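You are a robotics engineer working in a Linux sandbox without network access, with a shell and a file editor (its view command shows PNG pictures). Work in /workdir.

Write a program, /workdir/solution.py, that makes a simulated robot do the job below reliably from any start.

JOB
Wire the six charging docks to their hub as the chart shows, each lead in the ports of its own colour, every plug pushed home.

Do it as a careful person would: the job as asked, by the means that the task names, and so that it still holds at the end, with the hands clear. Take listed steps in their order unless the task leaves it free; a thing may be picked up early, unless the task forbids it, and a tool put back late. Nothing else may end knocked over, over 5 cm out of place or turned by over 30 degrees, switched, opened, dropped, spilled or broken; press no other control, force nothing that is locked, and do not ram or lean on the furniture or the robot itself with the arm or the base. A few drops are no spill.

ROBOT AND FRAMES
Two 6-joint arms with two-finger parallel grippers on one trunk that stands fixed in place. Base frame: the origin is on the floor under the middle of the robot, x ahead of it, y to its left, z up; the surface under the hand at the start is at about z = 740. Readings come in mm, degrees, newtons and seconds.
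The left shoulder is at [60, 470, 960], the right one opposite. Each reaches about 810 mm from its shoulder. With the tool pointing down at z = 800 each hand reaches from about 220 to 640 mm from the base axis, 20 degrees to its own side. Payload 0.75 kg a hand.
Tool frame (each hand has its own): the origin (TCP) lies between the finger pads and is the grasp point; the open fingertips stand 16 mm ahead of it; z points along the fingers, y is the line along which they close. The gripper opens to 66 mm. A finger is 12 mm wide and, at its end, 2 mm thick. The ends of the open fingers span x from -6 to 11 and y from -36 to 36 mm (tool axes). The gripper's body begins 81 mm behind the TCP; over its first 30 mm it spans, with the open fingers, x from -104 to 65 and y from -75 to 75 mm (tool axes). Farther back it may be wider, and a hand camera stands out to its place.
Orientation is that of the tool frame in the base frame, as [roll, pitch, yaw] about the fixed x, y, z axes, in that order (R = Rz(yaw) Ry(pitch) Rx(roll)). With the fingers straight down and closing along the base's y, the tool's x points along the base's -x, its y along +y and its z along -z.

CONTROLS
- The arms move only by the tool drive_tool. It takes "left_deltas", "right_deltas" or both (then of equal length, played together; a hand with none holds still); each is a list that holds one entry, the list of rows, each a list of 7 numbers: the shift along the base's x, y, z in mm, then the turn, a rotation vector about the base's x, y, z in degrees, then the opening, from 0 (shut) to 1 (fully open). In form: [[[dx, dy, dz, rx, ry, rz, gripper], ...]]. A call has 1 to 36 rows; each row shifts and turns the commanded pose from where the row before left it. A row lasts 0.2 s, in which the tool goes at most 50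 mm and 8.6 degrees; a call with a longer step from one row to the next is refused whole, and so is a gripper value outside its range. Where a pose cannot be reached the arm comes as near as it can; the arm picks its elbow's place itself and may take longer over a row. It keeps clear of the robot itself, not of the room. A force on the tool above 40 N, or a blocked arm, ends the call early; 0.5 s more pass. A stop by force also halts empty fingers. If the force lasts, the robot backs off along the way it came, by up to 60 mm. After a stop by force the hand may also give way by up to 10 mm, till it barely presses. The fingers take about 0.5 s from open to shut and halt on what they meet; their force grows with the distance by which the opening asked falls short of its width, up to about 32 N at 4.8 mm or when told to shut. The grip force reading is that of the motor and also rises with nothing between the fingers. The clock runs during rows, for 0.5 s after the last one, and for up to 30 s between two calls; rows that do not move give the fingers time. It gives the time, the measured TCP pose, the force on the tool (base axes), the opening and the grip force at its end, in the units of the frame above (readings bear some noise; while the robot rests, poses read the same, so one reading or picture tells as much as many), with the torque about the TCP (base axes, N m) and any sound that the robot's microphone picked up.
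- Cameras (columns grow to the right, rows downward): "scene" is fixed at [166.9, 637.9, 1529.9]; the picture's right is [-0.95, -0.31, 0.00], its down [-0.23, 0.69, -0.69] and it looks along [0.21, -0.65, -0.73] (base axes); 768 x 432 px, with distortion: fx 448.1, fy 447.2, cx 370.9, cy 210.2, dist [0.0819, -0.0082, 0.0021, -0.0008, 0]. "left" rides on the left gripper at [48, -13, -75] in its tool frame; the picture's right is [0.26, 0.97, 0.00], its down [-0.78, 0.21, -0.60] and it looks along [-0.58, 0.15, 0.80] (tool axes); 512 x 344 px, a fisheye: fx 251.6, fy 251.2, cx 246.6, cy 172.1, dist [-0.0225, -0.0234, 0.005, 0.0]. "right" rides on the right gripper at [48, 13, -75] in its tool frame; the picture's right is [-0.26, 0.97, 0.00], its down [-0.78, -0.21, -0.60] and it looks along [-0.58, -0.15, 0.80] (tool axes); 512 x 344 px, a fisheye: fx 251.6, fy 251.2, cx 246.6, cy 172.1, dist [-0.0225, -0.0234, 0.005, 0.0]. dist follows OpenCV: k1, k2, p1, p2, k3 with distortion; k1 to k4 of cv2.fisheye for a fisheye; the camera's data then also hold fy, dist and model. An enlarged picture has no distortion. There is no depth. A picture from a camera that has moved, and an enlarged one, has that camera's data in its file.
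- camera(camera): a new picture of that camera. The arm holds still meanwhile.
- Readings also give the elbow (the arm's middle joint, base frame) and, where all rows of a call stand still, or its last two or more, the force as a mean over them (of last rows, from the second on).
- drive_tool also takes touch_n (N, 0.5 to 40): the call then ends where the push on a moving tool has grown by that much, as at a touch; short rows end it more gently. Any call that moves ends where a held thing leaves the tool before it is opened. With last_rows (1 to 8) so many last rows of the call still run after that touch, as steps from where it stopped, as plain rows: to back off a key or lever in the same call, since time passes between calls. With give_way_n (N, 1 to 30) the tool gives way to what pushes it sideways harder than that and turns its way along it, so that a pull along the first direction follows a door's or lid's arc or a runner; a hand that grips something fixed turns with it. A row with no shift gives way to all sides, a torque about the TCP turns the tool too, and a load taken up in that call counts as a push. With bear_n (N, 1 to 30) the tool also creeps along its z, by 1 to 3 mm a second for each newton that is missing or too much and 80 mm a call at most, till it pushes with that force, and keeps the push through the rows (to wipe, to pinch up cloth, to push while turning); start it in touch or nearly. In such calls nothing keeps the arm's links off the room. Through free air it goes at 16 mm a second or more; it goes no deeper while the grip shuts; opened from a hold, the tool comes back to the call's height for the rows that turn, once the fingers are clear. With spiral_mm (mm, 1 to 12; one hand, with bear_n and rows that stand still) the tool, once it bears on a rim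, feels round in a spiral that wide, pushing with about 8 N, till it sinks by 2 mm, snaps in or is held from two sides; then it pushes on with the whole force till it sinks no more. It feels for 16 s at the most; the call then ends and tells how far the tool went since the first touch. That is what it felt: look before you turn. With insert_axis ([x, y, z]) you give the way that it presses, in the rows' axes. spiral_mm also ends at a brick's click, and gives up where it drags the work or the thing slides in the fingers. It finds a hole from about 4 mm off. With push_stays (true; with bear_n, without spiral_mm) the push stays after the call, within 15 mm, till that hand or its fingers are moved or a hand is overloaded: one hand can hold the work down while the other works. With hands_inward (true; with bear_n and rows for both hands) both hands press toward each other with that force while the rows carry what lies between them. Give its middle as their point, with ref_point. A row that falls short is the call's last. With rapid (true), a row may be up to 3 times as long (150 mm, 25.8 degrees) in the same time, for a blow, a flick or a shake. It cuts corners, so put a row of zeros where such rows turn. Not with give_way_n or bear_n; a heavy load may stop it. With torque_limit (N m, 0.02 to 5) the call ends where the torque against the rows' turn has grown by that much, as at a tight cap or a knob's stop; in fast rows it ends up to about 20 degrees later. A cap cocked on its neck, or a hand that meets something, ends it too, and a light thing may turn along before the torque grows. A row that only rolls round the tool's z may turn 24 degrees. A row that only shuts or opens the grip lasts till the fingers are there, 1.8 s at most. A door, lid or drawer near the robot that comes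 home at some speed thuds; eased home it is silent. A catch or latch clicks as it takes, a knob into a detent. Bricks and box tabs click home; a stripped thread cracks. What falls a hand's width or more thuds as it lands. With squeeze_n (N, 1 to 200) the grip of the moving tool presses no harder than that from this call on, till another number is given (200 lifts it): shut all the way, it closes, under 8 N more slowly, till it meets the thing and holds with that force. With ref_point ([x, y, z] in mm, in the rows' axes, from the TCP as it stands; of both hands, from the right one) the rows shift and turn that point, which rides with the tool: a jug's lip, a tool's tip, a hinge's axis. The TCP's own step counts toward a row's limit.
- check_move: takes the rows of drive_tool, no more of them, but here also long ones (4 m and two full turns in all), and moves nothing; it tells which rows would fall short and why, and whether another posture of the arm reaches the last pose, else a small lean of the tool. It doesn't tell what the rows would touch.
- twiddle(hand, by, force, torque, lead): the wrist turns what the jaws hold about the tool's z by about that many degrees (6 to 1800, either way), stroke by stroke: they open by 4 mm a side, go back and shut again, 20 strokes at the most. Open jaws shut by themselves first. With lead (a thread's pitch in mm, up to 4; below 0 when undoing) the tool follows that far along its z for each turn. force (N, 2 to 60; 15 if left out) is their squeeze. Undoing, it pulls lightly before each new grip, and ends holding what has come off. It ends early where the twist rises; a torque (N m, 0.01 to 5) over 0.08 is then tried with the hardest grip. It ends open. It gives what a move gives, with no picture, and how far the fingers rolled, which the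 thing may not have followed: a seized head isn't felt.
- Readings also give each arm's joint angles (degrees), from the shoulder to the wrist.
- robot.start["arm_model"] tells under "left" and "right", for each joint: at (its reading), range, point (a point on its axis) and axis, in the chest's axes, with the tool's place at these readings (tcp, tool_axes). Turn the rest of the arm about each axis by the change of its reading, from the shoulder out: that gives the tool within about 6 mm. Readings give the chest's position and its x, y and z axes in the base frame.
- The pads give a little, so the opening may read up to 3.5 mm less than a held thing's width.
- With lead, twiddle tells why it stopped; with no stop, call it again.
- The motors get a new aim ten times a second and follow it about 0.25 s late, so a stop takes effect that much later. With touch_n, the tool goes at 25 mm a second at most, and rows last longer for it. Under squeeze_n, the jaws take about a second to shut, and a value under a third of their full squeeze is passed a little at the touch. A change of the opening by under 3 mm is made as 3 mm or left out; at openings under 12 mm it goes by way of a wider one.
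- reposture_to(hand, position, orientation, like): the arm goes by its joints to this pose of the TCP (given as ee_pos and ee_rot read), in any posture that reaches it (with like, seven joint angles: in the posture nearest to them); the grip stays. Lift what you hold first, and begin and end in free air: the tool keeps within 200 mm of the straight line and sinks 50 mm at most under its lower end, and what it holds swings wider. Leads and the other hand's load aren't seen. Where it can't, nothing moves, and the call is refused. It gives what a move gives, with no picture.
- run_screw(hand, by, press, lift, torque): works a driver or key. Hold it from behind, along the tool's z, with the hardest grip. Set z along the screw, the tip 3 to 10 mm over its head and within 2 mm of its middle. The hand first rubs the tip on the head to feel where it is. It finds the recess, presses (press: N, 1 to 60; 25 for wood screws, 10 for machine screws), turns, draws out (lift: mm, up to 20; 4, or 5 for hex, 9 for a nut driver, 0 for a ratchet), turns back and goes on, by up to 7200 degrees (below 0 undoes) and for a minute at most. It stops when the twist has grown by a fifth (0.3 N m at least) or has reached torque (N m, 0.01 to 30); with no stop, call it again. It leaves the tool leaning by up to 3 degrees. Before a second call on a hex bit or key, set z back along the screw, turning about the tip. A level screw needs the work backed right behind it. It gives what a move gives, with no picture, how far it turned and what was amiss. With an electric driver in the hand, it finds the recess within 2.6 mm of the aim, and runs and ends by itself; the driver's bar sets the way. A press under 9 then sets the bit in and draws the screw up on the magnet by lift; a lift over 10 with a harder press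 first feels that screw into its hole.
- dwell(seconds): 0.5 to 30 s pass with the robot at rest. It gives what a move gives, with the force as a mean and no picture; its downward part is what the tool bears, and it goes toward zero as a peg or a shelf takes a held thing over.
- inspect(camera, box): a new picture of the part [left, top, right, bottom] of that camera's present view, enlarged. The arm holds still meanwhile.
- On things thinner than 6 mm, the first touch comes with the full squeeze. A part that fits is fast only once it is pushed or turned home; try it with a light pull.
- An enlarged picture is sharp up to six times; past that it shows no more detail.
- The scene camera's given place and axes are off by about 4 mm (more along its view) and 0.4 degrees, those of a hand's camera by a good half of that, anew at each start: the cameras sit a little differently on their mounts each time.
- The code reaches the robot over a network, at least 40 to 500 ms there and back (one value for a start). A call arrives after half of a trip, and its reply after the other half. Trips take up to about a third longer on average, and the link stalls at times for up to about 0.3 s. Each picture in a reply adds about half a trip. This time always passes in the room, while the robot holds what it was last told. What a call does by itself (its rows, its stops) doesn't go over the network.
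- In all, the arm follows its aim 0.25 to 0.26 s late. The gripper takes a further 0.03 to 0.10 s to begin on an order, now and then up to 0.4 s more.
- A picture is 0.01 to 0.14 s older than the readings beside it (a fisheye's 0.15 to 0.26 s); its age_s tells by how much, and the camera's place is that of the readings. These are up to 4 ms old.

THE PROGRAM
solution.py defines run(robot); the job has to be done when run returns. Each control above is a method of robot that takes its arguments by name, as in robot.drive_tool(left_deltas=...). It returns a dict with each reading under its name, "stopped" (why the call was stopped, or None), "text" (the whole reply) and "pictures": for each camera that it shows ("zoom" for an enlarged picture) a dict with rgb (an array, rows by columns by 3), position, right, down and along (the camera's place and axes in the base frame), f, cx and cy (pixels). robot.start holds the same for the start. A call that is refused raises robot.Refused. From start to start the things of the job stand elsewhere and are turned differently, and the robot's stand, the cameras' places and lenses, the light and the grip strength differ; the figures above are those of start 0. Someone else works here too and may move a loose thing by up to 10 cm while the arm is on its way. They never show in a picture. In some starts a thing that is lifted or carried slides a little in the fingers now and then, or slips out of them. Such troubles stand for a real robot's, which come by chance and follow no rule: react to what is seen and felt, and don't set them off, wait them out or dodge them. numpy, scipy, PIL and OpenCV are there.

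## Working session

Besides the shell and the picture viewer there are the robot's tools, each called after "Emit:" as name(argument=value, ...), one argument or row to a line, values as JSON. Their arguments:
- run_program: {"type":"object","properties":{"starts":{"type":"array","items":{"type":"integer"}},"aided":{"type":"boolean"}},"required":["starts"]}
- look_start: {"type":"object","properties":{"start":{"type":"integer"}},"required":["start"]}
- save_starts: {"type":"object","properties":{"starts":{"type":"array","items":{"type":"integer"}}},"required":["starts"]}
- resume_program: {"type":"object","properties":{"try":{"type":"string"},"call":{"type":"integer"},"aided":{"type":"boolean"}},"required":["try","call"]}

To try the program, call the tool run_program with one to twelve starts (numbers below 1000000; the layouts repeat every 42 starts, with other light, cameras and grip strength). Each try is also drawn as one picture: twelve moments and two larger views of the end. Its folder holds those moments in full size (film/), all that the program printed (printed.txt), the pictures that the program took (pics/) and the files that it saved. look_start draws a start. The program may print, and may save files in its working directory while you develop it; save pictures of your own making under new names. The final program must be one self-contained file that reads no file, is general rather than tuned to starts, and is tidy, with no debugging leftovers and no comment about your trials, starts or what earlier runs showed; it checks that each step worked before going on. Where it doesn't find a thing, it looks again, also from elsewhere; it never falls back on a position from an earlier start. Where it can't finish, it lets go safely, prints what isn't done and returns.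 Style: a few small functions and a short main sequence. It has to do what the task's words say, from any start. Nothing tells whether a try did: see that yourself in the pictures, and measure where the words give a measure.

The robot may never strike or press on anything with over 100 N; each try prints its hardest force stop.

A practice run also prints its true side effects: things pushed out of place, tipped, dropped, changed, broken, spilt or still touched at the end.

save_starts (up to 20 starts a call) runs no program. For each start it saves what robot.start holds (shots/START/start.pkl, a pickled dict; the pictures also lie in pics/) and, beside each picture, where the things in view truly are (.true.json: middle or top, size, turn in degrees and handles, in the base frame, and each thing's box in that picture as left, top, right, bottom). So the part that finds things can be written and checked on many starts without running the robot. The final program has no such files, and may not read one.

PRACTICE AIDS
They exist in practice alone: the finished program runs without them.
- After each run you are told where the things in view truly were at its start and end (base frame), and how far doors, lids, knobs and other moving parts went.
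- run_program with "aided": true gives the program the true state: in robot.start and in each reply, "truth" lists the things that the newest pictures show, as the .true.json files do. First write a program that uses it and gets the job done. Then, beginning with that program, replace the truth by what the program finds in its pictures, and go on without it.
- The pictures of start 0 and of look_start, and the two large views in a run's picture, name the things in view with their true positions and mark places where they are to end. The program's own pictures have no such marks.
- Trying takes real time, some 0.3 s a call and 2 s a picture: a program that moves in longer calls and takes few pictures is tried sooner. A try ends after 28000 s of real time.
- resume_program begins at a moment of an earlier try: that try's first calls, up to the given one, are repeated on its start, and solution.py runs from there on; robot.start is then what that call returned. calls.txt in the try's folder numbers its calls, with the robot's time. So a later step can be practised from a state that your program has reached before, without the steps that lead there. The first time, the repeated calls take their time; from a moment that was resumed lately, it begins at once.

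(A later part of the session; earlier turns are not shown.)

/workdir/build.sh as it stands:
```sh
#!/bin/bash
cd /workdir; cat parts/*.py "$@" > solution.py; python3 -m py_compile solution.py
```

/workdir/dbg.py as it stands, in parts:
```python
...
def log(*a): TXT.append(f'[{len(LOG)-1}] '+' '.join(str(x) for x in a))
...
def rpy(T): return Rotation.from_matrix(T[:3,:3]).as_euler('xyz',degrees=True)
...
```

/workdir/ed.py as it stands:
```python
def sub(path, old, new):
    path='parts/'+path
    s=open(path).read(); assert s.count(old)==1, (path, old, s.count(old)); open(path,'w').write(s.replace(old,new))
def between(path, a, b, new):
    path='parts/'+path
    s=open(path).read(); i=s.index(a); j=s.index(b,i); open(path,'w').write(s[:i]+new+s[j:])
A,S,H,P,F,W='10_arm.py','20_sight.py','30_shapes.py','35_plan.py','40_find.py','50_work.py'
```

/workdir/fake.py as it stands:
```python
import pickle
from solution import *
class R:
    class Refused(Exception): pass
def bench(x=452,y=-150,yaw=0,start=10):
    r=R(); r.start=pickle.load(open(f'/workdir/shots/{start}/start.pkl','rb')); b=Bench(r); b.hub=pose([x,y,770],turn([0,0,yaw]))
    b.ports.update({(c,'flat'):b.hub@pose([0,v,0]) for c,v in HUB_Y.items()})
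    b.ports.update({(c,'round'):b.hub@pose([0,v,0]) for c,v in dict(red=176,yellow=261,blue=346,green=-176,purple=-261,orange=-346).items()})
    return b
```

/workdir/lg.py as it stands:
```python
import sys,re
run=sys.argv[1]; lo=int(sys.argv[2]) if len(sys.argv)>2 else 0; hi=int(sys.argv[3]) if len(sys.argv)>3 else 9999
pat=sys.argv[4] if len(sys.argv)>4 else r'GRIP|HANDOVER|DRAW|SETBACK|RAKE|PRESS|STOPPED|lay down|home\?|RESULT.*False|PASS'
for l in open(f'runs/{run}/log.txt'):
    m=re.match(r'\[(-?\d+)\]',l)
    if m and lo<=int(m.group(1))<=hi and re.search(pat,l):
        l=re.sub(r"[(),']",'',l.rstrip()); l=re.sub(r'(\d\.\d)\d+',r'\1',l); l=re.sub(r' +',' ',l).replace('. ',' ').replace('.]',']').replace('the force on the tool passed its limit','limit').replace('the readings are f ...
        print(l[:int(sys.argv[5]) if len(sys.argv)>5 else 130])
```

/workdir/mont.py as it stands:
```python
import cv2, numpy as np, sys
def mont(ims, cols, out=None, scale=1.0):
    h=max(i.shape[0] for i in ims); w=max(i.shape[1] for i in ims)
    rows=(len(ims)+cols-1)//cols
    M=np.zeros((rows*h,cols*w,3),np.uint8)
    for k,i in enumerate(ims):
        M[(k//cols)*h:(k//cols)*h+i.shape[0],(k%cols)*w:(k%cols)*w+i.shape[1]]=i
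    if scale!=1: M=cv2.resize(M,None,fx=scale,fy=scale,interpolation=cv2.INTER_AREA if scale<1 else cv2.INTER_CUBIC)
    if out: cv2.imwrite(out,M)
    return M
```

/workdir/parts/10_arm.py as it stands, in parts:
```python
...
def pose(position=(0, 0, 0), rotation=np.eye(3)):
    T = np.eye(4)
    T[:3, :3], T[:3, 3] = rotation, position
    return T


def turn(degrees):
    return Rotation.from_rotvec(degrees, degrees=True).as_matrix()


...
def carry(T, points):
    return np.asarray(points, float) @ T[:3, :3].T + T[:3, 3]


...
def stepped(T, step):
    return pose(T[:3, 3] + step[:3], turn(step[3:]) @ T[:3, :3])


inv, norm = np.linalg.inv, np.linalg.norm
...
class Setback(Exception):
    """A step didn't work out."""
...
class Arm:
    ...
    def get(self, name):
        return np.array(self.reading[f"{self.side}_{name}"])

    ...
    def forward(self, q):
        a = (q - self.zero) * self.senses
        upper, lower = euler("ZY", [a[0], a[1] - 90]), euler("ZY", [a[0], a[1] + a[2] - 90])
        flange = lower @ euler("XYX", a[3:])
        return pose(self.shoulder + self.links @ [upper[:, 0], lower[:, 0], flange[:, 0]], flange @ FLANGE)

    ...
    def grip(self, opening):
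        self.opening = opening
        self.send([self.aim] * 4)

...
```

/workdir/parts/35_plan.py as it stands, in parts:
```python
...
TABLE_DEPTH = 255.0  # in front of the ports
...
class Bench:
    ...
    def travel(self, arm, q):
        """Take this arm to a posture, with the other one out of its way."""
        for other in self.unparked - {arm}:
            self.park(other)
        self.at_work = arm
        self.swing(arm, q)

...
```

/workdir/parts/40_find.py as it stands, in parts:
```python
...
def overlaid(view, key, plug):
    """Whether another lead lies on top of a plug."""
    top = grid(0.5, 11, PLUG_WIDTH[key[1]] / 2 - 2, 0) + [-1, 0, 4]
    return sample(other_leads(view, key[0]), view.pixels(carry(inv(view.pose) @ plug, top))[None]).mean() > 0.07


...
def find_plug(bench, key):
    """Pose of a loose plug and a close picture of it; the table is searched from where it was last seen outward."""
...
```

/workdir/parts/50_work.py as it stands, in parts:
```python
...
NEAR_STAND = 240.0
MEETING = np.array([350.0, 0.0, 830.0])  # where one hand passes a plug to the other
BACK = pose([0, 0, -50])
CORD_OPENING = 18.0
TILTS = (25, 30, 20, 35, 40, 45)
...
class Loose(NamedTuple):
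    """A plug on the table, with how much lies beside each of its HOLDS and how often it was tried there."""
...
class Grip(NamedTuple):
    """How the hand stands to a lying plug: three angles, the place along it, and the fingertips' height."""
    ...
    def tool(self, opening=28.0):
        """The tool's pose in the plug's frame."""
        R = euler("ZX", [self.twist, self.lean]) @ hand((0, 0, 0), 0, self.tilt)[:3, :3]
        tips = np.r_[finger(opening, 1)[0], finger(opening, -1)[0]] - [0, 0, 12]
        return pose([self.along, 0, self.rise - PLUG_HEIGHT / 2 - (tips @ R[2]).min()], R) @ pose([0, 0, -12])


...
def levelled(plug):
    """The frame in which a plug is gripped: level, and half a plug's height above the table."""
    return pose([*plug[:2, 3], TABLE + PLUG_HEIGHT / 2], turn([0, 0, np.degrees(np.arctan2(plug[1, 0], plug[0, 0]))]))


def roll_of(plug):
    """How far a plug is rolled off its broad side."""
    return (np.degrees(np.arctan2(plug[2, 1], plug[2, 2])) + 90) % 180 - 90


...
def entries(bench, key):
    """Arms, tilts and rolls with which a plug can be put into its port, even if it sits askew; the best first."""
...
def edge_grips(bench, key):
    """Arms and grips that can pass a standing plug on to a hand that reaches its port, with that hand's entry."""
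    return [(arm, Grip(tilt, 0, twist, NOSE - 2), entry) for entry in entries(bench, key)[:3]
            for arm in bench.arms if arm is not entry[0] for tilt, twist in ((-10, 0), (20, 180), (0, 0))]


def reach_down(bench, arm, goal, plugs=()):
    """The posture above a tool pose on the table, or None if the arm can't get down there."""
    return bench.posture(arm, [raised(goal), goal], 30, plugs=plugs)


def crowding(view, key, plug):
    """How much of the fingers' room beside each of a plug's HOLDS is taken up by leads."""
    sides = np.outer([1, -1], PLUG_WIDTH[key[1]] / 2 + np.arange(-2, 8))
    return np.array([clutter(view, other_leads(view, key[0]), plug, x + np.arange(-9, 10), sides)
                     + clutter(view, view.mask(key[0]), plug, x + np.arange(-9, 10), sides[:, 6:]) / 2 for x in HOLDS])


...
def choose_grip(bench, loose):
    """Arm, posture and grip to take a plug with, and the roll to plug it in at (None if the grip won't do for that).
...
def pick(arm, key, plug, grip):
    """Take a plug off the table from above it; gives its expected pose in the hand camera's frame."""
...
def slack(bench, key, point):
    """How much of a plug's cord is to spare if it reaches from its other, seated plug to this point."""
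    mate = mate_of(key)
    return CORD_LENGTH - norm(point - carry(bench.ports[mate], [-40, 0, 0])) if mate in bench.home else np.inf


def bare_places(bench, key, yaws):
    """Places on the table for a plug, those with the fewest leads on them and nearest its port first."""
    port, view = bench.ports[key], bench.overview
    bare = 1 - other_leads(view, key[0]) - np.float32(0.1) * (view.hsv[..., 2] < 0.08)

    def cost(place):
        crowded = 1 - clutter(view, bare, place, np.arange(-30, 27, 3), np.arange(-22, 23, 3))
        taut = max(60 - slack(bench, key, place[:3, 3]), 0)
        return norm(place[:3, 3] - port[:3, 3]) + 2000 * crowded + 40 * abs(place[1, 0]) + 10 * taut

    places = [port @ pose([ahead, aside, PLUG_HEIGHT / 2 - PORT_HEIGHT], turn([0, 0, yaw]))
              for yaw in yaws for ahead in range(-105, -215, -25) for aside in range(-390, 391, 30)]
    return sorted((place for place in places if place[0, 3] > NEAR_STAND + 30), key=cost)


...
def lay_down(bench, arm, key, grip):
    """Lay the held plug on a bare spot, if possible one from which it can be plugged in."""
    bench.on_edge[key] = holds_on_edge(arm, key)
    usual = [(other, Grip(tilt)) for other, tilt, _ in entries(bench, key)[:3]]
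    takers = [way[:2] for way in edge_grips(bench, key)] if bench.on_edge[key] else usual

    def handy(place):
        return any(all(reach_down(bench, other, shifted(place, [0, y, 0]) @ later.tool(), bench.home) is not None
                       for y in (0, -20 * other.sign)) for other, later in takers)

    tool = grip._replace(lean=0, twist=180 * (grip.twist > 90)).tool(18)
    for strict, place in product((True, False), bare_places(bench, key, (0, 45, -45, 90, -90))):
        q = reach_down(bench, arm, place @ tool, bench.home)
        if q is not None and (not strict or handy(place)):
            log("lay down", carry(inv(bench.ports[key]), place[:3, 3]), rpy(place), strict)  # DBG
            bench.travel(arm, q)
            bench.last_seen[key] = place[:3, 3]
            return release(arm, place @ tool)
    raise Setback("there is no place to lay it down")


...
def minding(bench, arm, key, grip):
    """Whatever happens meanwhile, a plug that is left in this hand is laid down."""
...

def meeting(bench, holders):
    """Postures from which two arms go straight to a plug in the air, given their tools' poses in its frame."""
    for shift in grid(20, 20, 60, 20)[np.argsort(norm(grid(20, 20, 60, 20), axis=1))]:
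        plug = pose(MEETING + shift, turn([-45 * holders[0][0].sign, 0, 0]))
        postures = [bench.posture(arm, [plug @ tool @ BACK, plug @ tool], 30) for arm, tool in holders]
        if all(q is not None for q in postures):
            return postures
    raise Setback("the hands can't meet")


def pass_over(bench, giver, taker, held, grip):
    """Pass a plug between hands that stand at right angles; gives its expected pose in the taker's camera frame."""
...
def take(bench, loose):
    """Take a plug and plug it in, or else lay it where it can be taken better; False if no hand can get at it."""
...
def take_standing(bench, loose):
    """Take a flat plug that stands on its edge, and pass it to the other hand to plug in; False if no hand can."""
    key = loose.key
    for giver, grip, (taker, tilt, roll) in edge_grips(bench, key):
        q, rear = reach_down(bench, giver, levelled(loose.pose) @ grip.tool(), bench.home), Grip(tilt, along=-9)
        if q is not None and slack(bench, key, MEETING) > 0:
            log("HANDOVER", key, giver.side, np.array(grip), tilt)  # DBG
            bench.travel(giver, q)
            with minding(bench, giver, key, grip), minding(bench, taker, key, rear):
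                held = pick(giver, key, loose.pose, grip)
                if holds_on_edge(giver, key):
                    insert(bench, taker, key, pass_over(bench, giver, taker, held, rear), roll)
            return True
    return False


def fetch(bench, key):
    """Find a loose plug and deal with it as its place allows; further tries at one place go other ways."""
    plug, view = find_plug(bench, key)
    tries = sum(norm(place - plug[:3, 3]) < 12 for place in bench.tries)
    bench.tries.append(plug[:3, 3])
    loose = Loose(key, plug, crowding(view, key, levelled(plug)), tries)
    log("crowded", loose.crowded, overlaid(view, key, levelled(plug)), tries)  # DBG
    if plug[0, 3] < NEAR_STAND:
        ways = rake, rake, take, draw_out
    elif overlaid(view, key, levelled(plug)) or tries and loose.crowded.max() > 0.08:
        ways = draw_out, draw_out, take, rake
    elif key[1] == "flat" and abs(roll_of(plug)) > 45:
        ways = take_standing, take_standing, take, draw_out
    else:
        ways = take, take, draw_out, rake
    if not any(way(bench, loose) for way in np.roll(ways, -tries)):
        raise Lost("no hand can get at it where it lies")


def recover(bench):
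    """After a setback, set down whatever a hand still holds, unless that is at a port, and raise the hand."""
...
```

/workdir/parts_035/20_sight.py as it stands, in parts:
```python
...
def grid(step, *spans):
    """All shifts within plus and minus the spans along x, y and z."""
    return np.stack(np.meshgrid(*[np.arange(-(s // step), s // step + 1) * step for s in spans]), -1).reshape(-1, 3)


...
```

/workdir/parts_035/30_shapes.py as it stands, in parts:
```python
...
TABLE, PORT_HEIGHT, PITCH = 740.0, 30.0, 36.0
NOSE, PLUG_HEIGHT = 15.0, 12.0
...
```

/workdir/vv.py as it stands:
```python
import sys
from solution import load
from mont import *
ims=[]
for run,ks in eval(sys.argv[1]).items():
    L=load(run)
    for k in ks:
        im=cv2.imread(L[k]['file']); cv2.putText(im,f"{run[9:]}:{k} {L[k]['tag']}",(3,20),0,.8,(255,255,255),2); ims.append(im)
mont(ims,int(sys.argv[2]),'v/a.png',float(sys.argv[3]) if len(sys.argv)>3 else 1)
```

Emit:
run_program(
  starts=[3,20,31,39],
  aided=true,
)

```text
start 3: the program ran to its end; ended at 1434 s after 974 calls; force stops 1, the hardest at 40 N; side effects: none; picture: runs/037_start3/film.png
truly, at the start (base frame, mm): blue lead middle [368.0, 132.0, 742.0]; flat blue plug middle [358.0, -37.0, 746.0], turned 177.0 degrees; round blue plug middle [377.0, 301.0, 746.0], turned -3.0 degrees; yellow lead middle [292.0, 167.0, 742.0]; flat yellow plug middle [318.0, -1.0, 746.0], turned -171.0 degrees; round yellow plug middle [267.0, 335.0, 746.0], turned 9.0 degrees; red lead middle [410.0, 144.0, 742.0]; flat red plug middle [410.0, -26.0, 746.0], turned -180.0 degrees; round red plug middle [409.0, 314.0, 746.0], turned 0.0 degrees; green lead middle [450.0, -276.0, 742.0]; flat green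 plug middle [458.0, -107.0, 746.0], turned -2.0 degrees; round green plug middle [443.0, -446.0, 746.0], turned 178.0 degrees; purple lead middle [276.0, -183.0, 742.0]; flat purple plug middle [261.0, -15.0, 746.0], turned 5.0 degrees; round purple plug middle [291.0, -353.0, 746.0], turned -175.0 degrees; orange lead middle [404.0, -370.0, 742.0]
truly, at the end (base frame, mm): blue lead middle [421.0, 173.0, 761.0]; flat blue plug middle [487.0, 40.0, 770.0], turned -91.0 degrees; round blue plug middle [487.0, 295.0, 771.0], turned -90.0 degrees; yellow lead middle [416.0, 92.0, 760.0]; flat yellow plug middle [487.0, -32.0, 770.0], turned -90.0 degrees; red lead middle [395.0, 73.0, 753.0]; flat red plug middle [487.0, 4.0, 770.0], turned -89.0 degrees; round red plug middle [488.0, 125.0, 770.0], turned -91.0 degrees; green lead middle [365.0, -131.0, 750.0]; flat green plug middle [410.0, -94.0, 746.0], turned -111.0 degrees; round green plug middle [487.0, -224.0, 770.0], turned -92.0 degrees; purple lead middle [400.0, -228.0, 755.0]; flat purple plug middle [487.0, -140.0, 770.0], turned -90.0 degrees; round purple plug middle [488.0, -310.0, 770.0], turned -90.0 degrees; orange lead middle [434.0, -256.0, 761.0]; flat orange plug middle [487.0, -105.0, 770.0], turned -88.0 degrees
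green left w11.0 True True G!DGlGiGi
red right w11.0 True True !the left arm stopped short again True GiGiUlGi
orange !the other hand missed it True True GiGi
blue right w11.0 True True HlGiGi
yellow !the right arm stopped short True True GiGi
purple left w11.0 True True again True HlDGiGiUlGi
{'GRIP': 16, '  from': 14, 'SETBACK': 1, 'STOPPED': 2, 'PRESS': 2, 'lay down': 11, 'RAKE': 0, 'DRAW': 2, 'HANDOVER': 2, 'REFUSED': 5, 'snap': 14}

start 20: the program ran to its end; ended at 2528 s after 1318 calls; force stops 0; side effects: none; picture: runs/037_start20/film.png
truly, at the start (base frame, mm): blue lead middle [336.0, 94.0, 742.0]; flat blue plug middle [336.0, -76.0, 746.0], turned -180.0 degrees; round blue plug middle [335.0, 264.0, 746.0], turned 0.0 degrees; yellow lead middle [267.0, 122.0, 742.0]; flat yellow plug middle [260.0, -48.0, 746.0], turned 178.0 degrees; round yellow plug middle [274.0, 291.0, 746.0], turned -2.0 degrees; red lead middle [428.0, 135.0, 742.0]; flat red plug middle [459.0, -32.0, 746.0], turned -170.0 degrees; round red plug middle [398.0, 302.0, 746.0], turned 10.0 degrees; green lead middle [441.0, -270.0, 742.0]; flat green plug middle [442.0, -101.0, 746.0], turned 0.0 degrees; round green plug middle [441.0, -440.0, 746.0], turned 180.0 degrees; purple lead middle [297.0, -372.0, 742.0]; flat purple plug middle [320.0, -205.0, 746.0], turned -8.0 degrees; round purple plug middle [274.0, -541.0, 746.0], turned 172.0 degrees; orange lead middle [352.0, -371.0, 742.0]
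truly, at the end (base frame, mm): blue lead middle [419.0, 122.0, 764.0]; round blue plug middle [488.0, 245.0, 770.0], turned -90.0 degrees; yellow lead middle [373.0, 52.0, 761.0]; flat yellow plug middle [384.0, -81.0, 750.0], turned 81.0 degrees; round yellow plug middle [488.0, 160.0, 770.0], turned 90.0 degrees; red lead middle [403.0, 21.0, 755.0]; flat red plug middle [487.0, -46.0, 769.0], turned 90.0 degrees; round red plug middle [488.0, 75.0, 770.0], turned 90.0 degrees; green lead middle [458.0, -184.0, 758.0]; flat green plug middle [487.0, -118.0, 770.0], turned -91.0 degrees; purple lead middle [402.0, -277.0, 753.0]; round purple plug middle [488.0, -360.0, 770.0], turned -90.0 degrees; orange lead middle [435.0, -307.0, 759.0]; flat orange plug middle [487.0, -155.0, 770.0], turned -88.0 degrees; round orange plug middle [488.0, -445.0, 770.0], turned -91.0 degrees; sonic toothbrush middle [595.0, 160.0, 842.0], turned -90.0 degrees
red left w11.0 True True again True HlGiGiUlGi
green left w11.0 True True Gl!GiGlGi
orange left w10.8 True True GlGiGi
blue right w10.8 True True DGiGi
purple left w11.0 True True again True GiGiUlGi
yellow left w11.0 False True GlGlGlGlDGlD!GlGil!GlGlGlGi
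{'GRIP': 27, '  from': 14, 'SETBACK': 3, 'STOPPED': 0, 'PRESS': 2, 'lay down': 23, 'RAKE': 3, 'DRAW': 3, 'HANDOVER': 1, 'REFUSED': 4, 'snap': 13}

start 31: the program ran to its end; ended at 2048 s after 1293 calls; force stops 0; side effects: none; picture: runs/037_start31/film.png
truly, at the start (base frame, mm): blue lead middle [384.0, 30.0, 742.0]; flat blue plug middle [385.0, -140.0, 746.0], turned -180.0 degrees; round blue plug middle [383.0, 199.0, 746.0], turned 0.0 degrees; yellow lead middle [321.0, 11.0, 742.0]; flat yellow plug middle [335.0, -158.0, 746.0], turned -175.0 degrees; round yellow plug middle [306.0, 180.0, 746.0], turned 5.0 degrees; red lead middle [464.0, -15.0, 742.0]; flat red plug middle [442.0, -184.0, 746.0], turned 172.0 degrees; round red plug middle [487.0, 153.0, 746.0], turned -8.0 degrees; green lead middle [502.0, -366.0, 742.0]; flat green plug middle [495.0, -198.0, 746.0], turned 2.0 degrees; round green plug middle [509.0, -537.0, 746.0], turned -178.0 degrees; purple lead middle [344.0, -484.0, 743.0]; flat purple plug middle [323.0, -313.0, 746.0], turned 6.0 degrees; round purple plug middle [364.0, -655.0, 746.0], turned -174.0 degrees; orange lead middle [348.0, -379.0, 743.0]
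truly, at the end (base frame, mm): blue lead middle [471.0, 14.0, 770.0]; flat blue plug middle [537.0, -110.0, 770.0], turned 88.0 degrees; round blue plug middle [538.0, 145.0, 770.0], turned 90.0 degrees; yellow lead middle [361.0, -130.0, 737.0]; flat yellow plug middle [537.0, -182.0, 770.0], turned -90.0 degrees; round yellow plug middle [257.0, -96.0, 626.0], turned 130.0 degrees; red lead middle [447.0, -77.0, 755.0]; flat red plug middle [537.0, -146.0, 770.0], turned -90.0 degrees; round red plug middle [538.0, -25.0, 770.0], turned -90.0 degrees; green lead middle [450.0, -300.0, 754.0]; flat green plug middle [537.0, -218.0, 770.0], turned -90.0 degrees; round green plug middle [538.0, -375.0, 770.0], turned -90.0 degrees; purple lead middle [353.0, -291.0, 737.0]; flat purple plug middle [537.0, -290.0, 770.0], turned -90.0 degrees; round purple plug middle [252.0, -286.0, 620.0], turned 62.0 degrees; orange lead middle [482.0, -406.0, 764.0]
green left w10.8 True True GiGi
red left w11.2 True True again True GlHtil!GiGiUlGi
orange left w11.2 True True GiGi
blue left w10.8 True True GlGl!Gl!GiGi
yellow left w10.8 True False GlHtl!Htl!GlGl!D!Hti!
purple left w10.8 True False Gi!
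{'GRIP': 17, '  from': 12, 'SETBACK': 9, 'STOPPED': 1, 'PRESS': 2, 'lay down': 17, 'RAKE': 0, 'DRAW': 1, 'HANDOVER': 4, 'REFUSED': 14, 'snap': 11}

start 39: the program ran to its end; ended at 1924 s after 1276 calls; force stops 0; side effects: none; picture: runs/037_start39/film.png
truly, at the start (base frame, mm): blue lead middle [403.0, 197.0, 742.0]; flat blue plug middle [408.0, 27.0, 746.0], turned -178.0 degrees; round blue plug middle [394.0, 366.0, 746.0], turned 2.0 degrees; yellow lead middle [279.0, 125.0, 742.0]; flat yellow plug middle [278.0, -45.0, 746.0], turned 180.0 degrees; round yellow plug middle [280.0, 294.0, 746.0], turned 0.0 degrees; red lead middle [381.0, 112.0, 742.0]; flat red plug middle [377.0, -58.0, 746.0], turned 179.0 degrees; round red plug middle [385.0, 281.0, 746.0], turned -2.0 degrees; green lead middle [404.0, -251.0, 742.0]; flat green plug middle [420.0, -83.0, 746.0], turned -5.0 degrees; round green plug middle [388.0, -420.0, 746.0], turned 175.0 degrees; purple lead middle [281.0, -229.0, 743.0]; flat purple plug middle [331.0, -67.0, 746.0], turned -18.0 degrees; round purple plug middle [230.0, -392.0, 746.0], turned 161.0 degrees; orange lead middle [266.0, -297.0, 743.0]
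truly, at the end (base frame, mm): blue lead middle [384.0, 126.0, 763.0]; yellow lead middle [366.0, 41.0, 760.0]; round yellow plug middle [438.0, 160.0, 771.0], turned -90.0 degrees; red lead middle [348.0, 21.0, 752.0]; round red plug middle [438.0, 75.0, 770.0], turned -91.0 degrees; green lead middle [351.0, -198.0, 752.0]; flat green plug middle [437.0, -119.0, 770.0], turned -88.0 degrees; round green plug middle [438.0, -275.0, 770.0], turned -90.0 degrees; purple lead middle [364.0, -261.0, 757.0]; flat purple plug middle [437.0, -190.0, 770.0], turned -90.0 degrees; round purple plug middle [438.0, -360.0, 770.0], turned -91.0 degrees; orange lead middle [375.0, -304.0, 759.0]; flat orange plug middle [437.0, -154.0, 770.0], turned -89.0 degrees; round orange plug middle [438.0, -445.0, 770.0], turned -90.0 degrees; lighted hand mirror middle [545.0, -445.0, 822.0], turned -90.0 degrees; lint remover middle [545.0, -360.0, 813.0], turned -90.0 degrees
green left w10.9 True True HtiiGi
blue right w10.9 True True HtiGi
red left w10.9 True True again True HtiGiUlGi
purple left w10.9 True True again True GiiGiUlGi
yellow left w10.9 True True GlGlGlDGlHl!Hl!HtiGi
orange left w10.9 True True Gl!Gl!GiDGi
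{'GRIP': 16, '  from': 16, 'SETBACK': 4, 'STOPPED': 2, 'PRESS': 2, 'lay down': 16, 'RAKE': 0, 'DRAW': 2, 'HANDOVER': 6, 'REFUSED': 5, 'snap': 14}
```

```bash
cd /workdir; P='GRIP|HANDOVER|DRAW|SETBACK|lay down|taken|STOPPED|lying yellow|shut|held'; python3 lg.py 037_start20 0 999 "$P" 105 | sed -n '/GRIP yellow/,$p' | grep -v "lying yellow round" | sed 's/F \[.*\] w/w/' | head -28; echo; python3 lg.py 037_start31 0 999 "$P" 105 | sed -n '/GRIP yellow/,$p' | grep -v "lying" | sed 's/F \[.*\] w/w/'| head -24; echo;  python3 lg.py 037_start3 0 999 "STOPPED|PULL|meet|taken" 150
```

```text
[192] GRIP yellow flat right [20 0 0 -1 0] None 1807.2
[193] shut 1826.7 [ 1.0 0.1 -0.9] w 11.0
[194] lay down [-130 0 -24] [ 0 0 90.0] True
[196] lying yellow flat [0.6 0.3 0.7 0.4 1.0 0.3] [387.1 -86.9 748.4] [100.8 -0.0 52.9]
[196] GRIP yellow flat right [20 0 0 -1 0] None 1849.3
[197] shut 1869.0 [ 1.0 -0.0 -1.2] w 10.8
[198] lay down [-130 0 -24] [ 0 0 90.0] True
[200] lying yellow flat [0.6 0.2 0.8 0.4 1.0 0.3] [386.8 -86.1 748.4] [101.4 0.0 54.9]
[200] GRIP yellow flat right [10 0 0 -5 0] None 1891.8
[201] shut 1910.8 [ 0.2 0.5 -1.8] w 11.0
[202] lay down [-130 0 -24] [ 0 0 90.0] True
[204] lying yellow flat [0.6 0.2 0.9 0.4 1.0 0.3] [384.3 -84.6 749 ] [102.0 -0.0 59.4]
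[204] GRIP yellow flat right [ 0 0 0 -9 0] None 1933.2
[205] shut 1952.2 [ 0.9 -0.1 -1.3] w 11.0
[206] lay down [-130 0 -24] [ 0 0 90.0] True
[208] lying yellow flat [0.6 0.2 0.8 0.4 1.0 0.3] [387.6 -82.1 748.8] [101.4 -0 60.7 ]
[208] DRAW yellow flat right 16 0 0 [20 0 0 0 0] [ 367.8 -115.7 746 ] [ 378.0 -168 746 ] [ 358.2 -201.5 7
[209] shut 1995.2 [-0.5 1.8 0.6] w 1.8
[212] lying yellow flat [0.4 0.3 1 0.6 0.6 0.4] [ 385.1 -190.6 748.9] [-1.7 0.1 22.7]
[212] GRIP yellow flat right [25 0 0 -9 0] 0 2014.2
[213] shut 2033.7 [ 0.9 1.5 -1.0] w 11.0
[214] lay down [-105 30 -24] [ 0 0 90.0] True
[216] lying yellow flat [0.5 0.3 0.9 0.6 0.7 0.5] [405.1 -51.4 745.5] [ 0.8 -0.8 89.3]
[216] DRAW yellow flat right 35 2 2 [20 0 0 0 0] [ 392.9 -100.9 746 ] [ 377.9 -108 746 ] [ 363.6 -157.4 7
[217] shut 2079.5 [1.0 1.3 0.7] w 0.0
[217] SETBACK the fingers missed it or caught something else
[219] lying yellow flat [0.5 0.3 0.9 0.6 0.7 0.5] [405.9 -51.3 745.8] [ 0.9 -1.0 92.5]
[221] lying yellow flat [0.5 0.2 0.9 0.6 0.5 0.4] [332.6 -54.2 747.3] [ 1.7 0.6 96.0]

[159] GRIP yellow flat right [25 0 0 -1 0] 0 1297.2
[160] shut 1313.7 [ 1.7 -0.1 -4.1] w 10.8
[161] lay down [-180 90 -24] [ 0 0 89.4] True
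[163] HANDOVER yellow flat left [ 20 0 180 13 0] 25
[164] shut 1353.2 [-0.4 -0.3 2.5] w 10.8
[166] taken 1379.3 [-1.2 -1.3 -1.8] w 0.0
[166] lay down [-180 90 -24] [ 0 0 89.4] True
[166] SETBACK the other hand missed it
[168] HANDOVER yellow flat left [ 20 0 180 13 0] 25
[169] shut 1437.6 [ 0.8 -1.5 3.2] w 10.8
[171] taken 1463.4 [0.8 0.5 0.9] w 0.0
[171] lay down [-180 90 -24] [ 0 0 89.4] True
[171] SETBACK the other hand missed it
[173] GRIP yellow flat left [ 20 0 180 -9 0] None 1496.7
[174] shut 1521.7 [ 1.2 -1.6 2.1] w 9.4
[175] lay down [-180 90 -24] [ 0 0 89.4] True
[177] GRIP yellow flat left [ 20 0 180 -9 0] None 1538.5
[178] shut 1561.1 [ 0.1 -1.5 6.2] w 10.8
[178] STOPPED left None [left hand out of reach approached as far as the arm can: row 1 row 1: joint 2 at
[178] lay down [-180 90 -24] [ 0 0 89.4] True
[178] SETBACK the left arm stopped short
[188] DRAW yellow flat right 18 2 2 [20 0 0 0 0] [ 370.1 -116.7 746 ] [ 424.7 -181.4 746 ] [ 418.9 -219.7
[189] shut 1618.6 [ 0.1 3.6 -0.2 ] w 0.0
[189] SETBACK the fingers missed it or caught something else

[42] meet 135.9 [0.9 0.2 0.9] F [-0.6 2.5 0.7] w 30.0
[43] taken 137.6 [ 1.3 -1.4 2.2] F [ 1.9 -0.1 1.2] w 11.0
[73] meet 385.6 [1.0 1.1 1.4 ] F [-2.4 -2.2 0.4] w 30.0
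[74] taken 387.3 [1.2 2.0 2 ] F [-0.2 -1.3 0.9] w 11.0
[90] PULL
[90] STOPPED left stopped left hand: limit at 40 N ; the commanded pose is now the measured one [heard: pop stopped left hand: limit at 40 N ; the com
[104] meet 641.7 [2.0 0.9 1.4] F [-0.8 2.4 1.6] w 30.0
[105] taken 643.4 [5.3 2.4 1.9] F [ 2.7 3.2 -0.5] w 0.0
[124] meet 811.9 [-0.2 0.8 0.4] F [-1 -2.4 1.3] w 29.8
[125] taken 813.6 [0.1 1.4 1.4] F [-1 -1.2 0.4] w 11.0
[147] STOPPED right None [right hand out of reach approached as far as the arm can: row 2 row 2: joint 2 at its end 1 is at the shoulder; short by 10.
[166] meet 1151.9 [-0.6 0.3 0.0] F [-0.8 1.4 1.2] w 30.0
[167] taken 1153.6 [-0.8 -0.8 1.3] F [0.6 0.1 1.3] w 11.0
[190] PULL
```

```bash
cd /workdir && python3 vv.py "{'037_start31':[163,165,166,168,170,171],'037_start3':[102,104,105],'037_start20':[212,216,221]}" 6 0.42; python3 lg.py 037_start31 163 171 "lying|hover|down " 110
```

```text
[163] lying yellow flat [0.7 0.5 0.4 0.2 0.8 0.6] [372.8 -90.2 748.7 ] [92.4 3.5 79.8]
[164] hover 0.6 [ -1.7 -10.7 -0.2 -3.4 6.5 0.0]
[164] down 1351.5 [-0.3 -0.2 2.4] F [-1.4 2.6 2.8] w 26.6
[166] lay down [-180 90 -24] [ 0 0 89.4] True
[168] lying yellow flat [0.7 0.3 0.5 0.2 0.8 0.6 0.2 0.2 0.2 0.3] [383.2 -77.1 747.6 ] [92.3 1.0 85.2 ]
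[169] hover 0.6 [ -0.7 -10.9 -0.2 -4.1 6.1 -0.7]
[169] down 1436.0 [ 0.9 -1.2 3.3] F [ 2.8 -5.8 0.1] w 26.9
[171] lay down [-180 90 -24] [ 0 0 89.4] True
```

View /workdir/v/a.png

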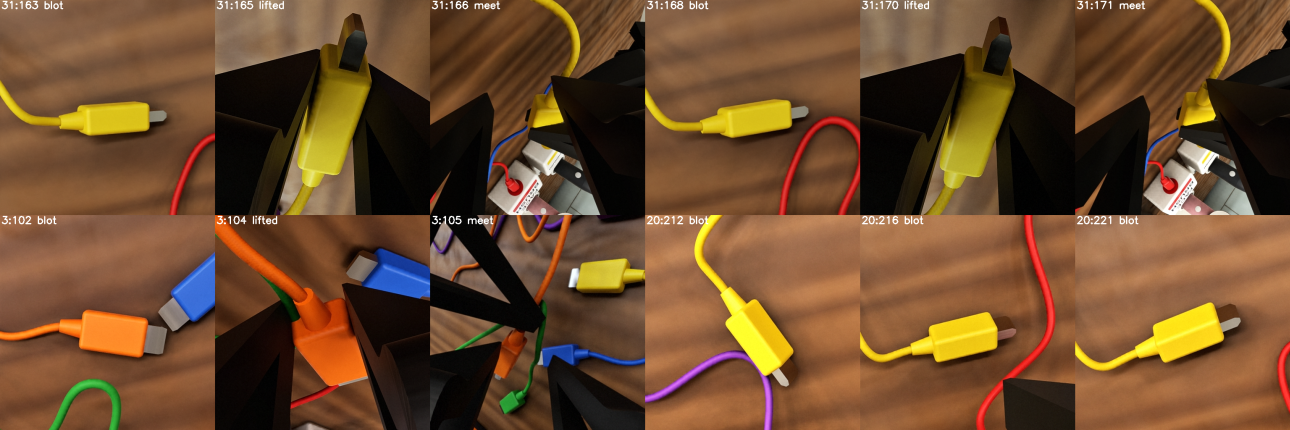

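```bash
cd /workdir && cat > t_h3.py <<'E'
from fake import *
import time
b=bench(502,-100); L,Rr=b.arms
t=time.time(); n=0
print('cols y=-200..200 step 25; # both, g giver(left) only, r right lays only')
for yaw in (-90,-45,0,45):
  for x in (300,340,380):
    s=''
    for y in range(-200,201,25):
        P=pose([x,y,746],turn([0,0,yaw]))
        g=any(reach_down(b,L,P@Grip(t_,0,0,13).tool()) is not None for t_ in (-10,0)); r=reach_down(b,Rr,P@Grip(20).tool()) is not None; n+=3
        s+='#' if g and r else 'g' if g else 'r' if r else '.'
    print(yaw,x,s,end='  ')
  print()
print((time.time()-t)/n)
E
python3 t_h3.py
```

```text
cols y=-200..200 step 25; # both, g giver(left) only, r right lays only
-90 300 rrrrrr##ggggggggg  -90 340 rrrrrrr#ggggggggg  -90 380 rrrrrrr.ggggggggg  
-45 300 rrrrrr####ggggggg  -45 340 rrrrrrr##gggggggg  -45 380 rrrrrrrr#gggggggg  
0 300 rrrrrr######ggggg  0 340 rrrrrrr#####ggggg  0 380 rrrrrrrr###gggggg  
45 300 ..rrr#########ggg  45 340 .rrrrr########ggg  45 380 rrrrrrr######gggg  
0.00047566999796948403
```

```bash
cd /workdir && cat > e.py <<'E'
from ed import *
sub(W,'''    return [(arm, Grip(tilt, 0, twist, NOSE - 2), entry) for entry in entries(bench, key)[:3]
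            for arm in bench.arms if arm is not entry[0] for tilt, twist in ((-10, 0), (20, 180), (0, 0))]
''','''    return [(arm, Grip(tilt, along=NOSE - 2), entry) for tilt in (-10, 0) for entry in entries(bench, key)[:3]
            for arm in bench.arms if arm is not entry[0]]
''')
between(W,'    def handy(place):','            log("lay down"','''    def handy(place, margin):
        return any(all(reach_down(bench, other, stepped(place, margin * np.array([0, -20 * other.sign, 0, 0, 0, yaw]))
                                  @ later.tool(), bench.home) is not None for yaw in (-25, 25)) for other, later in takers)

    tool = grip._replace(lean=0, twist=180 * (grip.twist > 90)).tool(18)
    for margin, place in product((1, 0, None), bare_places(bench, key, (0, 45, -45, 90, -90))):
        q = reach_down(bench, arm, place @ tool, bench.home)
        if q is not None and (margin is None or handy(place, margin)):
''')
sub(W,'rpy(place), strict)','rpy(place), margin)')
sub(W,'''    return sorted((place for place in places if place[0, 3] > NEAR_STAND + 30), key=cost)''',
'''    return sorted((place for place in places if place[0, 3] > NEAR_STAND + 30
                   and carry(place, [-90, 0, 0])[0] > bench.hub[0, 3] - TABLE_DEPTH), key=cost)''')
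sub(W,'''    elif key[1] == "flat" and abs(roll_of(plug)) > 45:''','''    elif bench.on_edge.get(key) or key[1] == "flat" and abs(roll_of(plug)) > 45:''')
sub(W,'MEETING = np.array([350.0, 0.0, 830.0])  # where one hand passes a plug to the other\n','')
sub(W,'''def meeting(bench, holders):''','''def meeting_place(bench):
    return np.array([bench.hub[0, 3] - 125, 0, TABLE + 90])


def meeting(bench, holders):''')
sub(W,'''    for shift in grid(20, 20, 60, 20)[np.argsort(norm(grid(20, 20, 60, 20), axis=1))]:
        plug = pose(MEETING + shift,''','''    for shift in sorted(grid(20, 40, 60, 20), key=norm):
        plug = pose(meeting_place(bench) + shift,''')
sub(W,'slack(bench, key, MEETING)','slack(bench, key, meeting_place(bench))')
E
python3 e.py; ./build.sh dbg.py e9.py; cat > t_h2.py <<'E'
from fake import *
for x in (452,502,552):
 b=bench(x,-100)
 for giver,taker in (b.arms,b.arms[::-1]):
  out=[]
  for t,tt in product((-10,0),TILTS):
    try: q=meeting(b,[(giver,Grip(t,0,0,13).tool()),(taker,pose(rotation=turn([90*giver.sign,0,0]))@Grip(tt,0,0,-9).tool())]); out.append(int((giver.forward(q[0])@inv(BACK))[0,3]))
    except Setback: out.append(0)
  print(x,out)
E
python3 t_h2.py
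```

```text
452 [342, 342, 342, 362, 362, 362, 339, 339, 339, 359, 359, 359]
452 [342, 342, 342, 362, 362, 362, 339, 339, 339, 359, 360, 360]
502 [392, 392, 392, 392, 392, 392, 390, 390, 389, 390, 390, 390]
502 [392, 392, 392, 392, 392, 392, 390, 389, 390, 389, 389, 389]
552 [442, 442, 442, 442, 442, 442, 439, 439, 439, 439, 439, 439]
552 [442, 422, 442, 442, 442, 442, 439, 419, 439, 439, 439, 439]
```

```bash
cd /workdir && P='GRIP|HANDOVER|DRAW|SETBACK|lay down|taken|STOPPED'; python3 lg.py 037_start39 0 999 "$P" 150 | sed -n '/GRIP yellow/,$p' | sed 's/F \[.*\] w/w/' | grep -B2 SETBACK | head -16
cat > e9.py <<'E'

real_connect=connect; STOOD=set()
def connect(bench,key):
    if key[1]=='flat' and key not in STOOD and key[0] in ('red','blue','green','yellow'):
        STOOD.add(key); out=[]
        try:
            for _ in range(3):
                plug,view=find_plug(bench,key)
                loose=Loose(key,plug,crowding(view,key,levelled(plug)),0)
                choice=choose_grip(bench,loose)
                if choice is None or overlaid(view,key,levelled(plug)) or loose.crowded[2]>0.03: raise Setback('skip')
                arm,q,grip,roll=choice
                if roll is not None: break
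                take(bench,loose)
            grip=grip._replace(along=-9,rise=0); other=bench.arms[arm is bench.arms[0]]; front=Grip(-10,0,0,NOSE-2)
            bench.travel(arm,q)
            with minding(bench,arm,key,grip), minding(bench,other,key,front):
                held=pick(arm,key,plug,grip)
                held=pass_over(bench,arm,other,held,front); out.append(f"{other.side} w{float(other.get('grip_width')):.1f}")
        except Setback as s:
            out.append('!'+str(s)); recover(bench)
        n=len(TXT); real_connect(bench,key)
        print(key[0],' '.join(out),key in bench.home,''.join(c for t in TXT[n:] for w,c in (('GRIP','G'),('HANDOVER','H'),('lay down','l'),('SETBACK','!'),('DRAW','D'),('PULL','U'),('  from','i'),('] taken','t')) if w in t))
    else: real_connect(bench,key)
E
./build.sh dbg.py e9.py
```

```text
[177] STOPPED left None [left hand out of reach approached as far as the arm can: row 2 row 2: joint 2 at its end 1 is at the shoulder; short by 8.0 m
[177] lay down [-105 0 -24] [ 0 0 89.3] True
[177] SETBACK the left arm stopped short
--
[180] STOPPED left None [left hand out of reach approached as far as the arm can: row 2 row 2: joint 2 at its end 1 is at the shoulder; short by 4.0 m
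[180] lay down [-105 0 -24] [ 0 0 89.3] True
[180] SETBACK the left arm stopped short
--
[203] GRIP orange flat right [30 0 0 -5 0] 0 1670.9
[206] lay down [-105 60 -24] [ 0 0 -0.7] True
[206] SETBACK it doesnt sit well in the fingers
[208] GRIP orange flat right [30 6 0 -5 0] 0 1709.9
[211] lay down [-105 60 -24] [ 0 0 -0.7] True
[211] SETBACK it doesnt sit well in the fingers
```

Emit:
run_program(
  starts=[0,20,31,39],
  aided=true,
)

```text
start 0: the program ran to its end; ended at 1218 s after 840 calls; force stops 0; side effects: none; picture: runs/038_start0/film.png
truly, at the start (base frame, mm): blue lead middle [448.0, 197.0, 744.0]; flat blue plug middle [431.0, 30.0, 746.0], turned 179.0 degrees; round blue plug middle [472.0, 364.0, 746.0], turned -9.0 degrees; yellow lead middle [314.0, 100.0, 742.0]; flat yellow plug middle [314.0, -70.0, 746.0], turned -180.0 degrees; round yellow plug middle [314.0, 269.0, 746.0], turned 0.0 degrees; red lead middle [468.0, 130.0, 744.0]; flat red plug middle [450.0, -40.0, 746.0], turned 175.0 degrees; round red plug middle [483.0, 298.0, 746.0], turned -6.0 degrees; green lead middle [470.0, -379.0, 742.0]; flat green plug middle [450.0, -212.0, 746.0], turned 12.0 degrees; round green plug middle [520.0, -544.0, 746.0], turned -168.0 degrees; purple lead middle [409.0, -411.0, 742.0]; flat purple plug middle [354.0, -251.0, 746.0], turned 19.0 degrees; round purple plug middle [465.0, -572.0, 746.0], turned -161.0 degrees; orange lead middle [450.0, -276.0, 743.0]
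truly, at the end (base frame, mm): blue lead middle [466.0, 123.0, 760.0]; flat blue plug middle [537.0, -10.0, 770.0], turned -90.0 degrees; round blue plug middle [537.0, 245.0, 770.0], turned -90.0 degrees; yellow lead middle [465.0, 44.0, 760.0]; flat yellow plug middle [537.0, -82.0, 770.0], turned -91.0 degrees; round yellow plug middle [538.0, 160.0, 770.0], turned -91.0 degrees; red lead middle [436.0, 24.0, 754.0]; flat red plug middle [537.0, -46.0, 770.0], turned -90.0 degrees; round red plug middle [538.0, 75.0, 770.0], turned -90.0 degrees; green lead middle [448.0, -211.0, 752.0]; flat green plug middle [537.0, -118.0, 770.0], turned -90.0 degrees; round green plug middle [537.0, -275.0, 770.0], turned -90.0 degrees; purple lead middle [450.0, -278.0, 755.0]; flat purple plug middle [537.0, -190.0, 770.0], turned -90.0 degrees; round purple plug middle [538.0, -360.0, 770.0], turned -90.0 degrees; orange lead middle [489.0, -306.0, 761.0]
red !skip True Gi
green !skip True Gi
blue !skip True DGlGi
yellow left w11.0 True HlGi
{'GRIP': 17, '  from': 12, 'SETBACK': 4, 'STOPPED': 0, 'PRESS': 1, 'lay down': 4, 'RAKE': 1, 'DRAW': 3, 'HANDOVER': 1, 'REFUSED': 1, 'snap': 12}
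All twelve plugs are home.

start 20: the program ran to its end; ended at 1685 s after 928 calls; force stops 0; side effects: none; picture: runs/038_start20/film.png
truly, at the start (base frame, mm): blue lead middle [336.0, 94.0, 742.0]; flat blue plug middle [336.0, -76.0, 746.0], turned -180.0 degrees; round blue plug middle [335.0, 264.0, 746.0], turned 0.0 degrees; yellow lead middle [267.0, 122.0, 742.0]; flat yellow plug middle [260.0, -48.0, 746.0], turned 178.0 degrees; round yellow plug middle [274.0, 291.0, 746.0], turned -2.0 degrees; red lead middle [428.0, 135.0, 742.0]; flat red plug middle [459.0, -32.0, 746.0], turned -170.0 degrees; round red plug middle [398.0, 302.0, 746.0], turned 10.0 degrees; green lead middle [441.0, -270.0, 742.0]; flat green plug middle [442.0, -101.0, 746.0], turned 0.0 degrees; round green plug middle [441.0, -440.0, 746.0], turned 180.0 degrees; purple lead middle [297.0, -372.0, 742.0]; flat purple plug middle [320.0, -205.0, 746.0], turned -8.0 degrees; round purple plug middle [274.0, -541.0, 746.0], turned 172.0 degrees; orange lead middle [352.0, -371.0, 742.0]
truly, at the end (base frame, mm): blue lead middle [421.0, 122.0, 759.0]; round blue plug middle [488.0, 245.0, 770.0], turned -90.0 degrees; yellow lead middle [410.0, 37.0, 758.0]; flat yellow plug middle [487.0, -82.0, 771.0], turned -92.0 degrees; round yellow plug middle [488.0, 160.0, 770.0], turned -90.0 degrees; red lead middle [400.0, 19.0, 753.0]; flat red plug middle [487.0, -46.0, 770.0], turned -90.0 degrees; round red plug middle [488.0, 75.0, 770.0], turned -90.0 degrees; green lead middle [404.0, -187.0, 755.0]; purple lead middle [401.0, -274.0, 763.0]; flat purple plug middle [487.0, -190.0, 770.0], turned -90.0 degrees; round purple plug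 middle [488.0, -360.0, 770.0], turned -90.0 degrees; orange lead middle [426.0, -306.0, 761.0]; flat orange plug middle [487.0, -154.0, 770.0], turned -89.0 degrees; round orange plug middle [488.0, -445.0, 770.0], turned -91.0 degrees; lighted hand mirror middle [595.0, -445.0, 822.0], turned -90.0 degrees
red !skip True GlGi
green left w10.8 True HlGlHlGi
blue right w10.8 True HlGi
yellow left w11.0 True Hti
{'GRIP': 13, '  from': 12, 'SETBACK': 0, 'STOPPED': 0, 'PRESS': 0, 'lay down': 8, 'RAKE': 0, 'DRAW': 2, 'HANDOVER': 4, 'REFUSED': 3, 'snap': 12}
All twelve plugs are home.

start 31: the program ran to its end; ended at 1352 s after 888 calls; force stops 0; side effects: none; picture: runs/038_start31/film.png
truly, at the start (base frame, mm): blue lead middle [384.0, 30.0, 742.0]; flat blue plug middle [385.0, -140.0, 746.0], turned -180.0 degrees; round blue plug middle [383.0, 199.0, 746.0], turned 0.0 degrees; yellow lead middle [321.0, 11.0, 742.0]; flat yellow plug middle [335.0, -158.0, 746.0], turned -175.0 degrees; round yellow plug middle [306.0, 180.0, 746.0], turned 5.0 degrees; red lead middle [464.0, -15.0, 742.0]; flat red plug middle [442.0, -184.0, 746.0], turned 172.0 degrees; round red plug middle [487.0, 153.0, 746.0], turned -8.0 degrees; green lead middle [502.0, -366.0, 742.0]; flat green plug middle [495.0, -198.0, 746.0], turned 2.0 degrees; round green plug middle [509.0, -537.0, 746.0], turned -178.0 degrees; purple lead middle [344.0, -484.0, 743.0]; flat purple plug middle [323.0, -313.0, 746.0], turned 6.0 degrees; round purple plug middle [364.0, -655.0, 746.0], turned -174.0 degrees; orange lead middle [348.0, -379.0, 743.0]
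truly, at the end (base frame, mm): blue lead middle [478.0, 14.0, 769.0]; flat blue plug middle [537.0, -110.0, 770.0], turned 89.0 degrees; round blue plug middle [538.0, 145.0, 770.0], turned 90.0 degrees; yellow lead middle [464.0, -57.0, 759.0]; flat yellow plug middle [537.0, -182.0, 770.0], turned -91.0 degrees; round yellow plug middle [538.0, 60.0, 770.0], turned -90.0 degrees; red lead middle [455.0, -75.0, 756.0]; flat red plug middle [537.0, -146.0, 770.0], turned 90.0 degrees; round red plug middle [538.0, -25.0, 770.0], turned 89.0 degrees; green lead middle [458.0, -288.0, 757.0]; flat green plug middle [537.0, -218.0, 770.0], turned -89.0 degrees; round green plug middle [538.0, -375.0, 770.0], turned -90.0 degrees; purple lead middle [451.0, -377.0, 754.0]; flat purple plug middle [537.0, -290.0, 770.0], turned -90.0 degrees; round purple plug middle [538.0, -460.0, 770.0], turned -90.0 degrees; orange lead middle [488.0, -407.0, 759.0]
green left w10.8 True HlGi
red left w11.2 True HlGi
blue left w10.8 True HlGi
yellow left w10.8 True GlHti
{'GRIP': 13, '  from': 13, 'SETBACK': 1, 'STOPPED': 0, 'PRESS': 0, 'lay down': 9, 'RAKE': 0, 'DRAW': 0, 'HANDOVER': 4, 'REFUSED': 3, 'snap': 12}
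All twelve plugs are home.

start 39: the program ran to its end; ended at 1862 s after 1248 calls; force stops 0; side effects: none; picture: runs/038_start39/film.png
truly, at the start (base frame, mm): blue lead middle [403.0, 197.0, 742.0]; flat blue plug middle [408.0, 27.0, 746.0], turned -178.0 degrees; round blue plug middle [394.0, 366.0, 746.0], turned 2.0 degrees; yellow lead middle [279.0, 125.0, 742.0]; flat yellow plug middle [278.0, -45.0, 746.0], turned 180.0 degrees; round yellow plug middle [280.0, 294.0, 746.0], turned 0.0 degrees; red lead middle [381.0, 112.0, 742.0]; flat red plug middle [377.0, -58.0, 746.0], turned 179.0 degrees; round red plug middle [385.0, 281.0, 746.0], turned -2.0 degrees; green lead middle [404.0, -251.0, 742.0]; flat green plug middle [420.0, -83.0, 746.0], turned -5.0 degrees; round green plug middle [388.0, -420.0, 746.0], turned 175.0 degrees; purple lead middle [281.0, -229.0, 743.0]; flat purple plug middle [331.0, -67.0, 746.0], turned -18.0 degrees; round purple plug middle [230.0, -392.0, 746.0], turned 161.0 degrees; orange lead middle [266.0, -297.0, 743.0]
truly, at the end (base frame, mm): blue lead middle [395.0, 101.0, 767.0]; flat blue plug middle [437.0, -10.0, 770.0], turned 89.0 degrees; round blue plug middle [437.0, 244.0, 770.0], turned -88.0 degrees; yellow lead middle [367.0, 43.0, 756.0]; flat yellow plug middle [437.0, -82.0, 770.0], turned -91.0 degrees; round yellow plug middle [438.0, 160.0, 770.0], turned -90.0 degrees; red lead middle [348.0, 20.0, 771.0]; flat red plug middle [437.0, -46.0, 770.0], turned 90.0 degrees; round red plug middle [438.0, 75.0, 770.0], turned 89.0 degrees; green lead middle [372.0, -205.0, 789.0]; flat green plug middle [437.0, -119.0, 771.0], turned 92.0 degrees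; round green plug middle [438.0, -275.0, 770.0], turned -90.0 degrees; purple lead middle [351.0, -279.0, 753.0]; flat purple plug middle [437.0, -190.0, 770.0], turned -90.0 degrees; round purple plug middle [438.0, -360.0, 770.0], turned -90.0 degrees; orange lead middle [384.0, -306.0, 761.0]
green left w10.9 True HlGi
blue right w10.9 True HlGl!GiGl!GlHlGl!Gl!GlGlDHtl!Htii
red left w10.9 True Htl!HlGi
yellow !skip True Gi
{'GRIP': 19, '  from': 14, 'SETBACK': 6, 'STOPPED': 0, 'PRESS': 0, 'lay down': 16, 'RAKE': 2, 'DRAW': 3, 'HANDOVER': 7, 'REFUSED': 3, 'snap': 12}
All twelve plugs are home.
```

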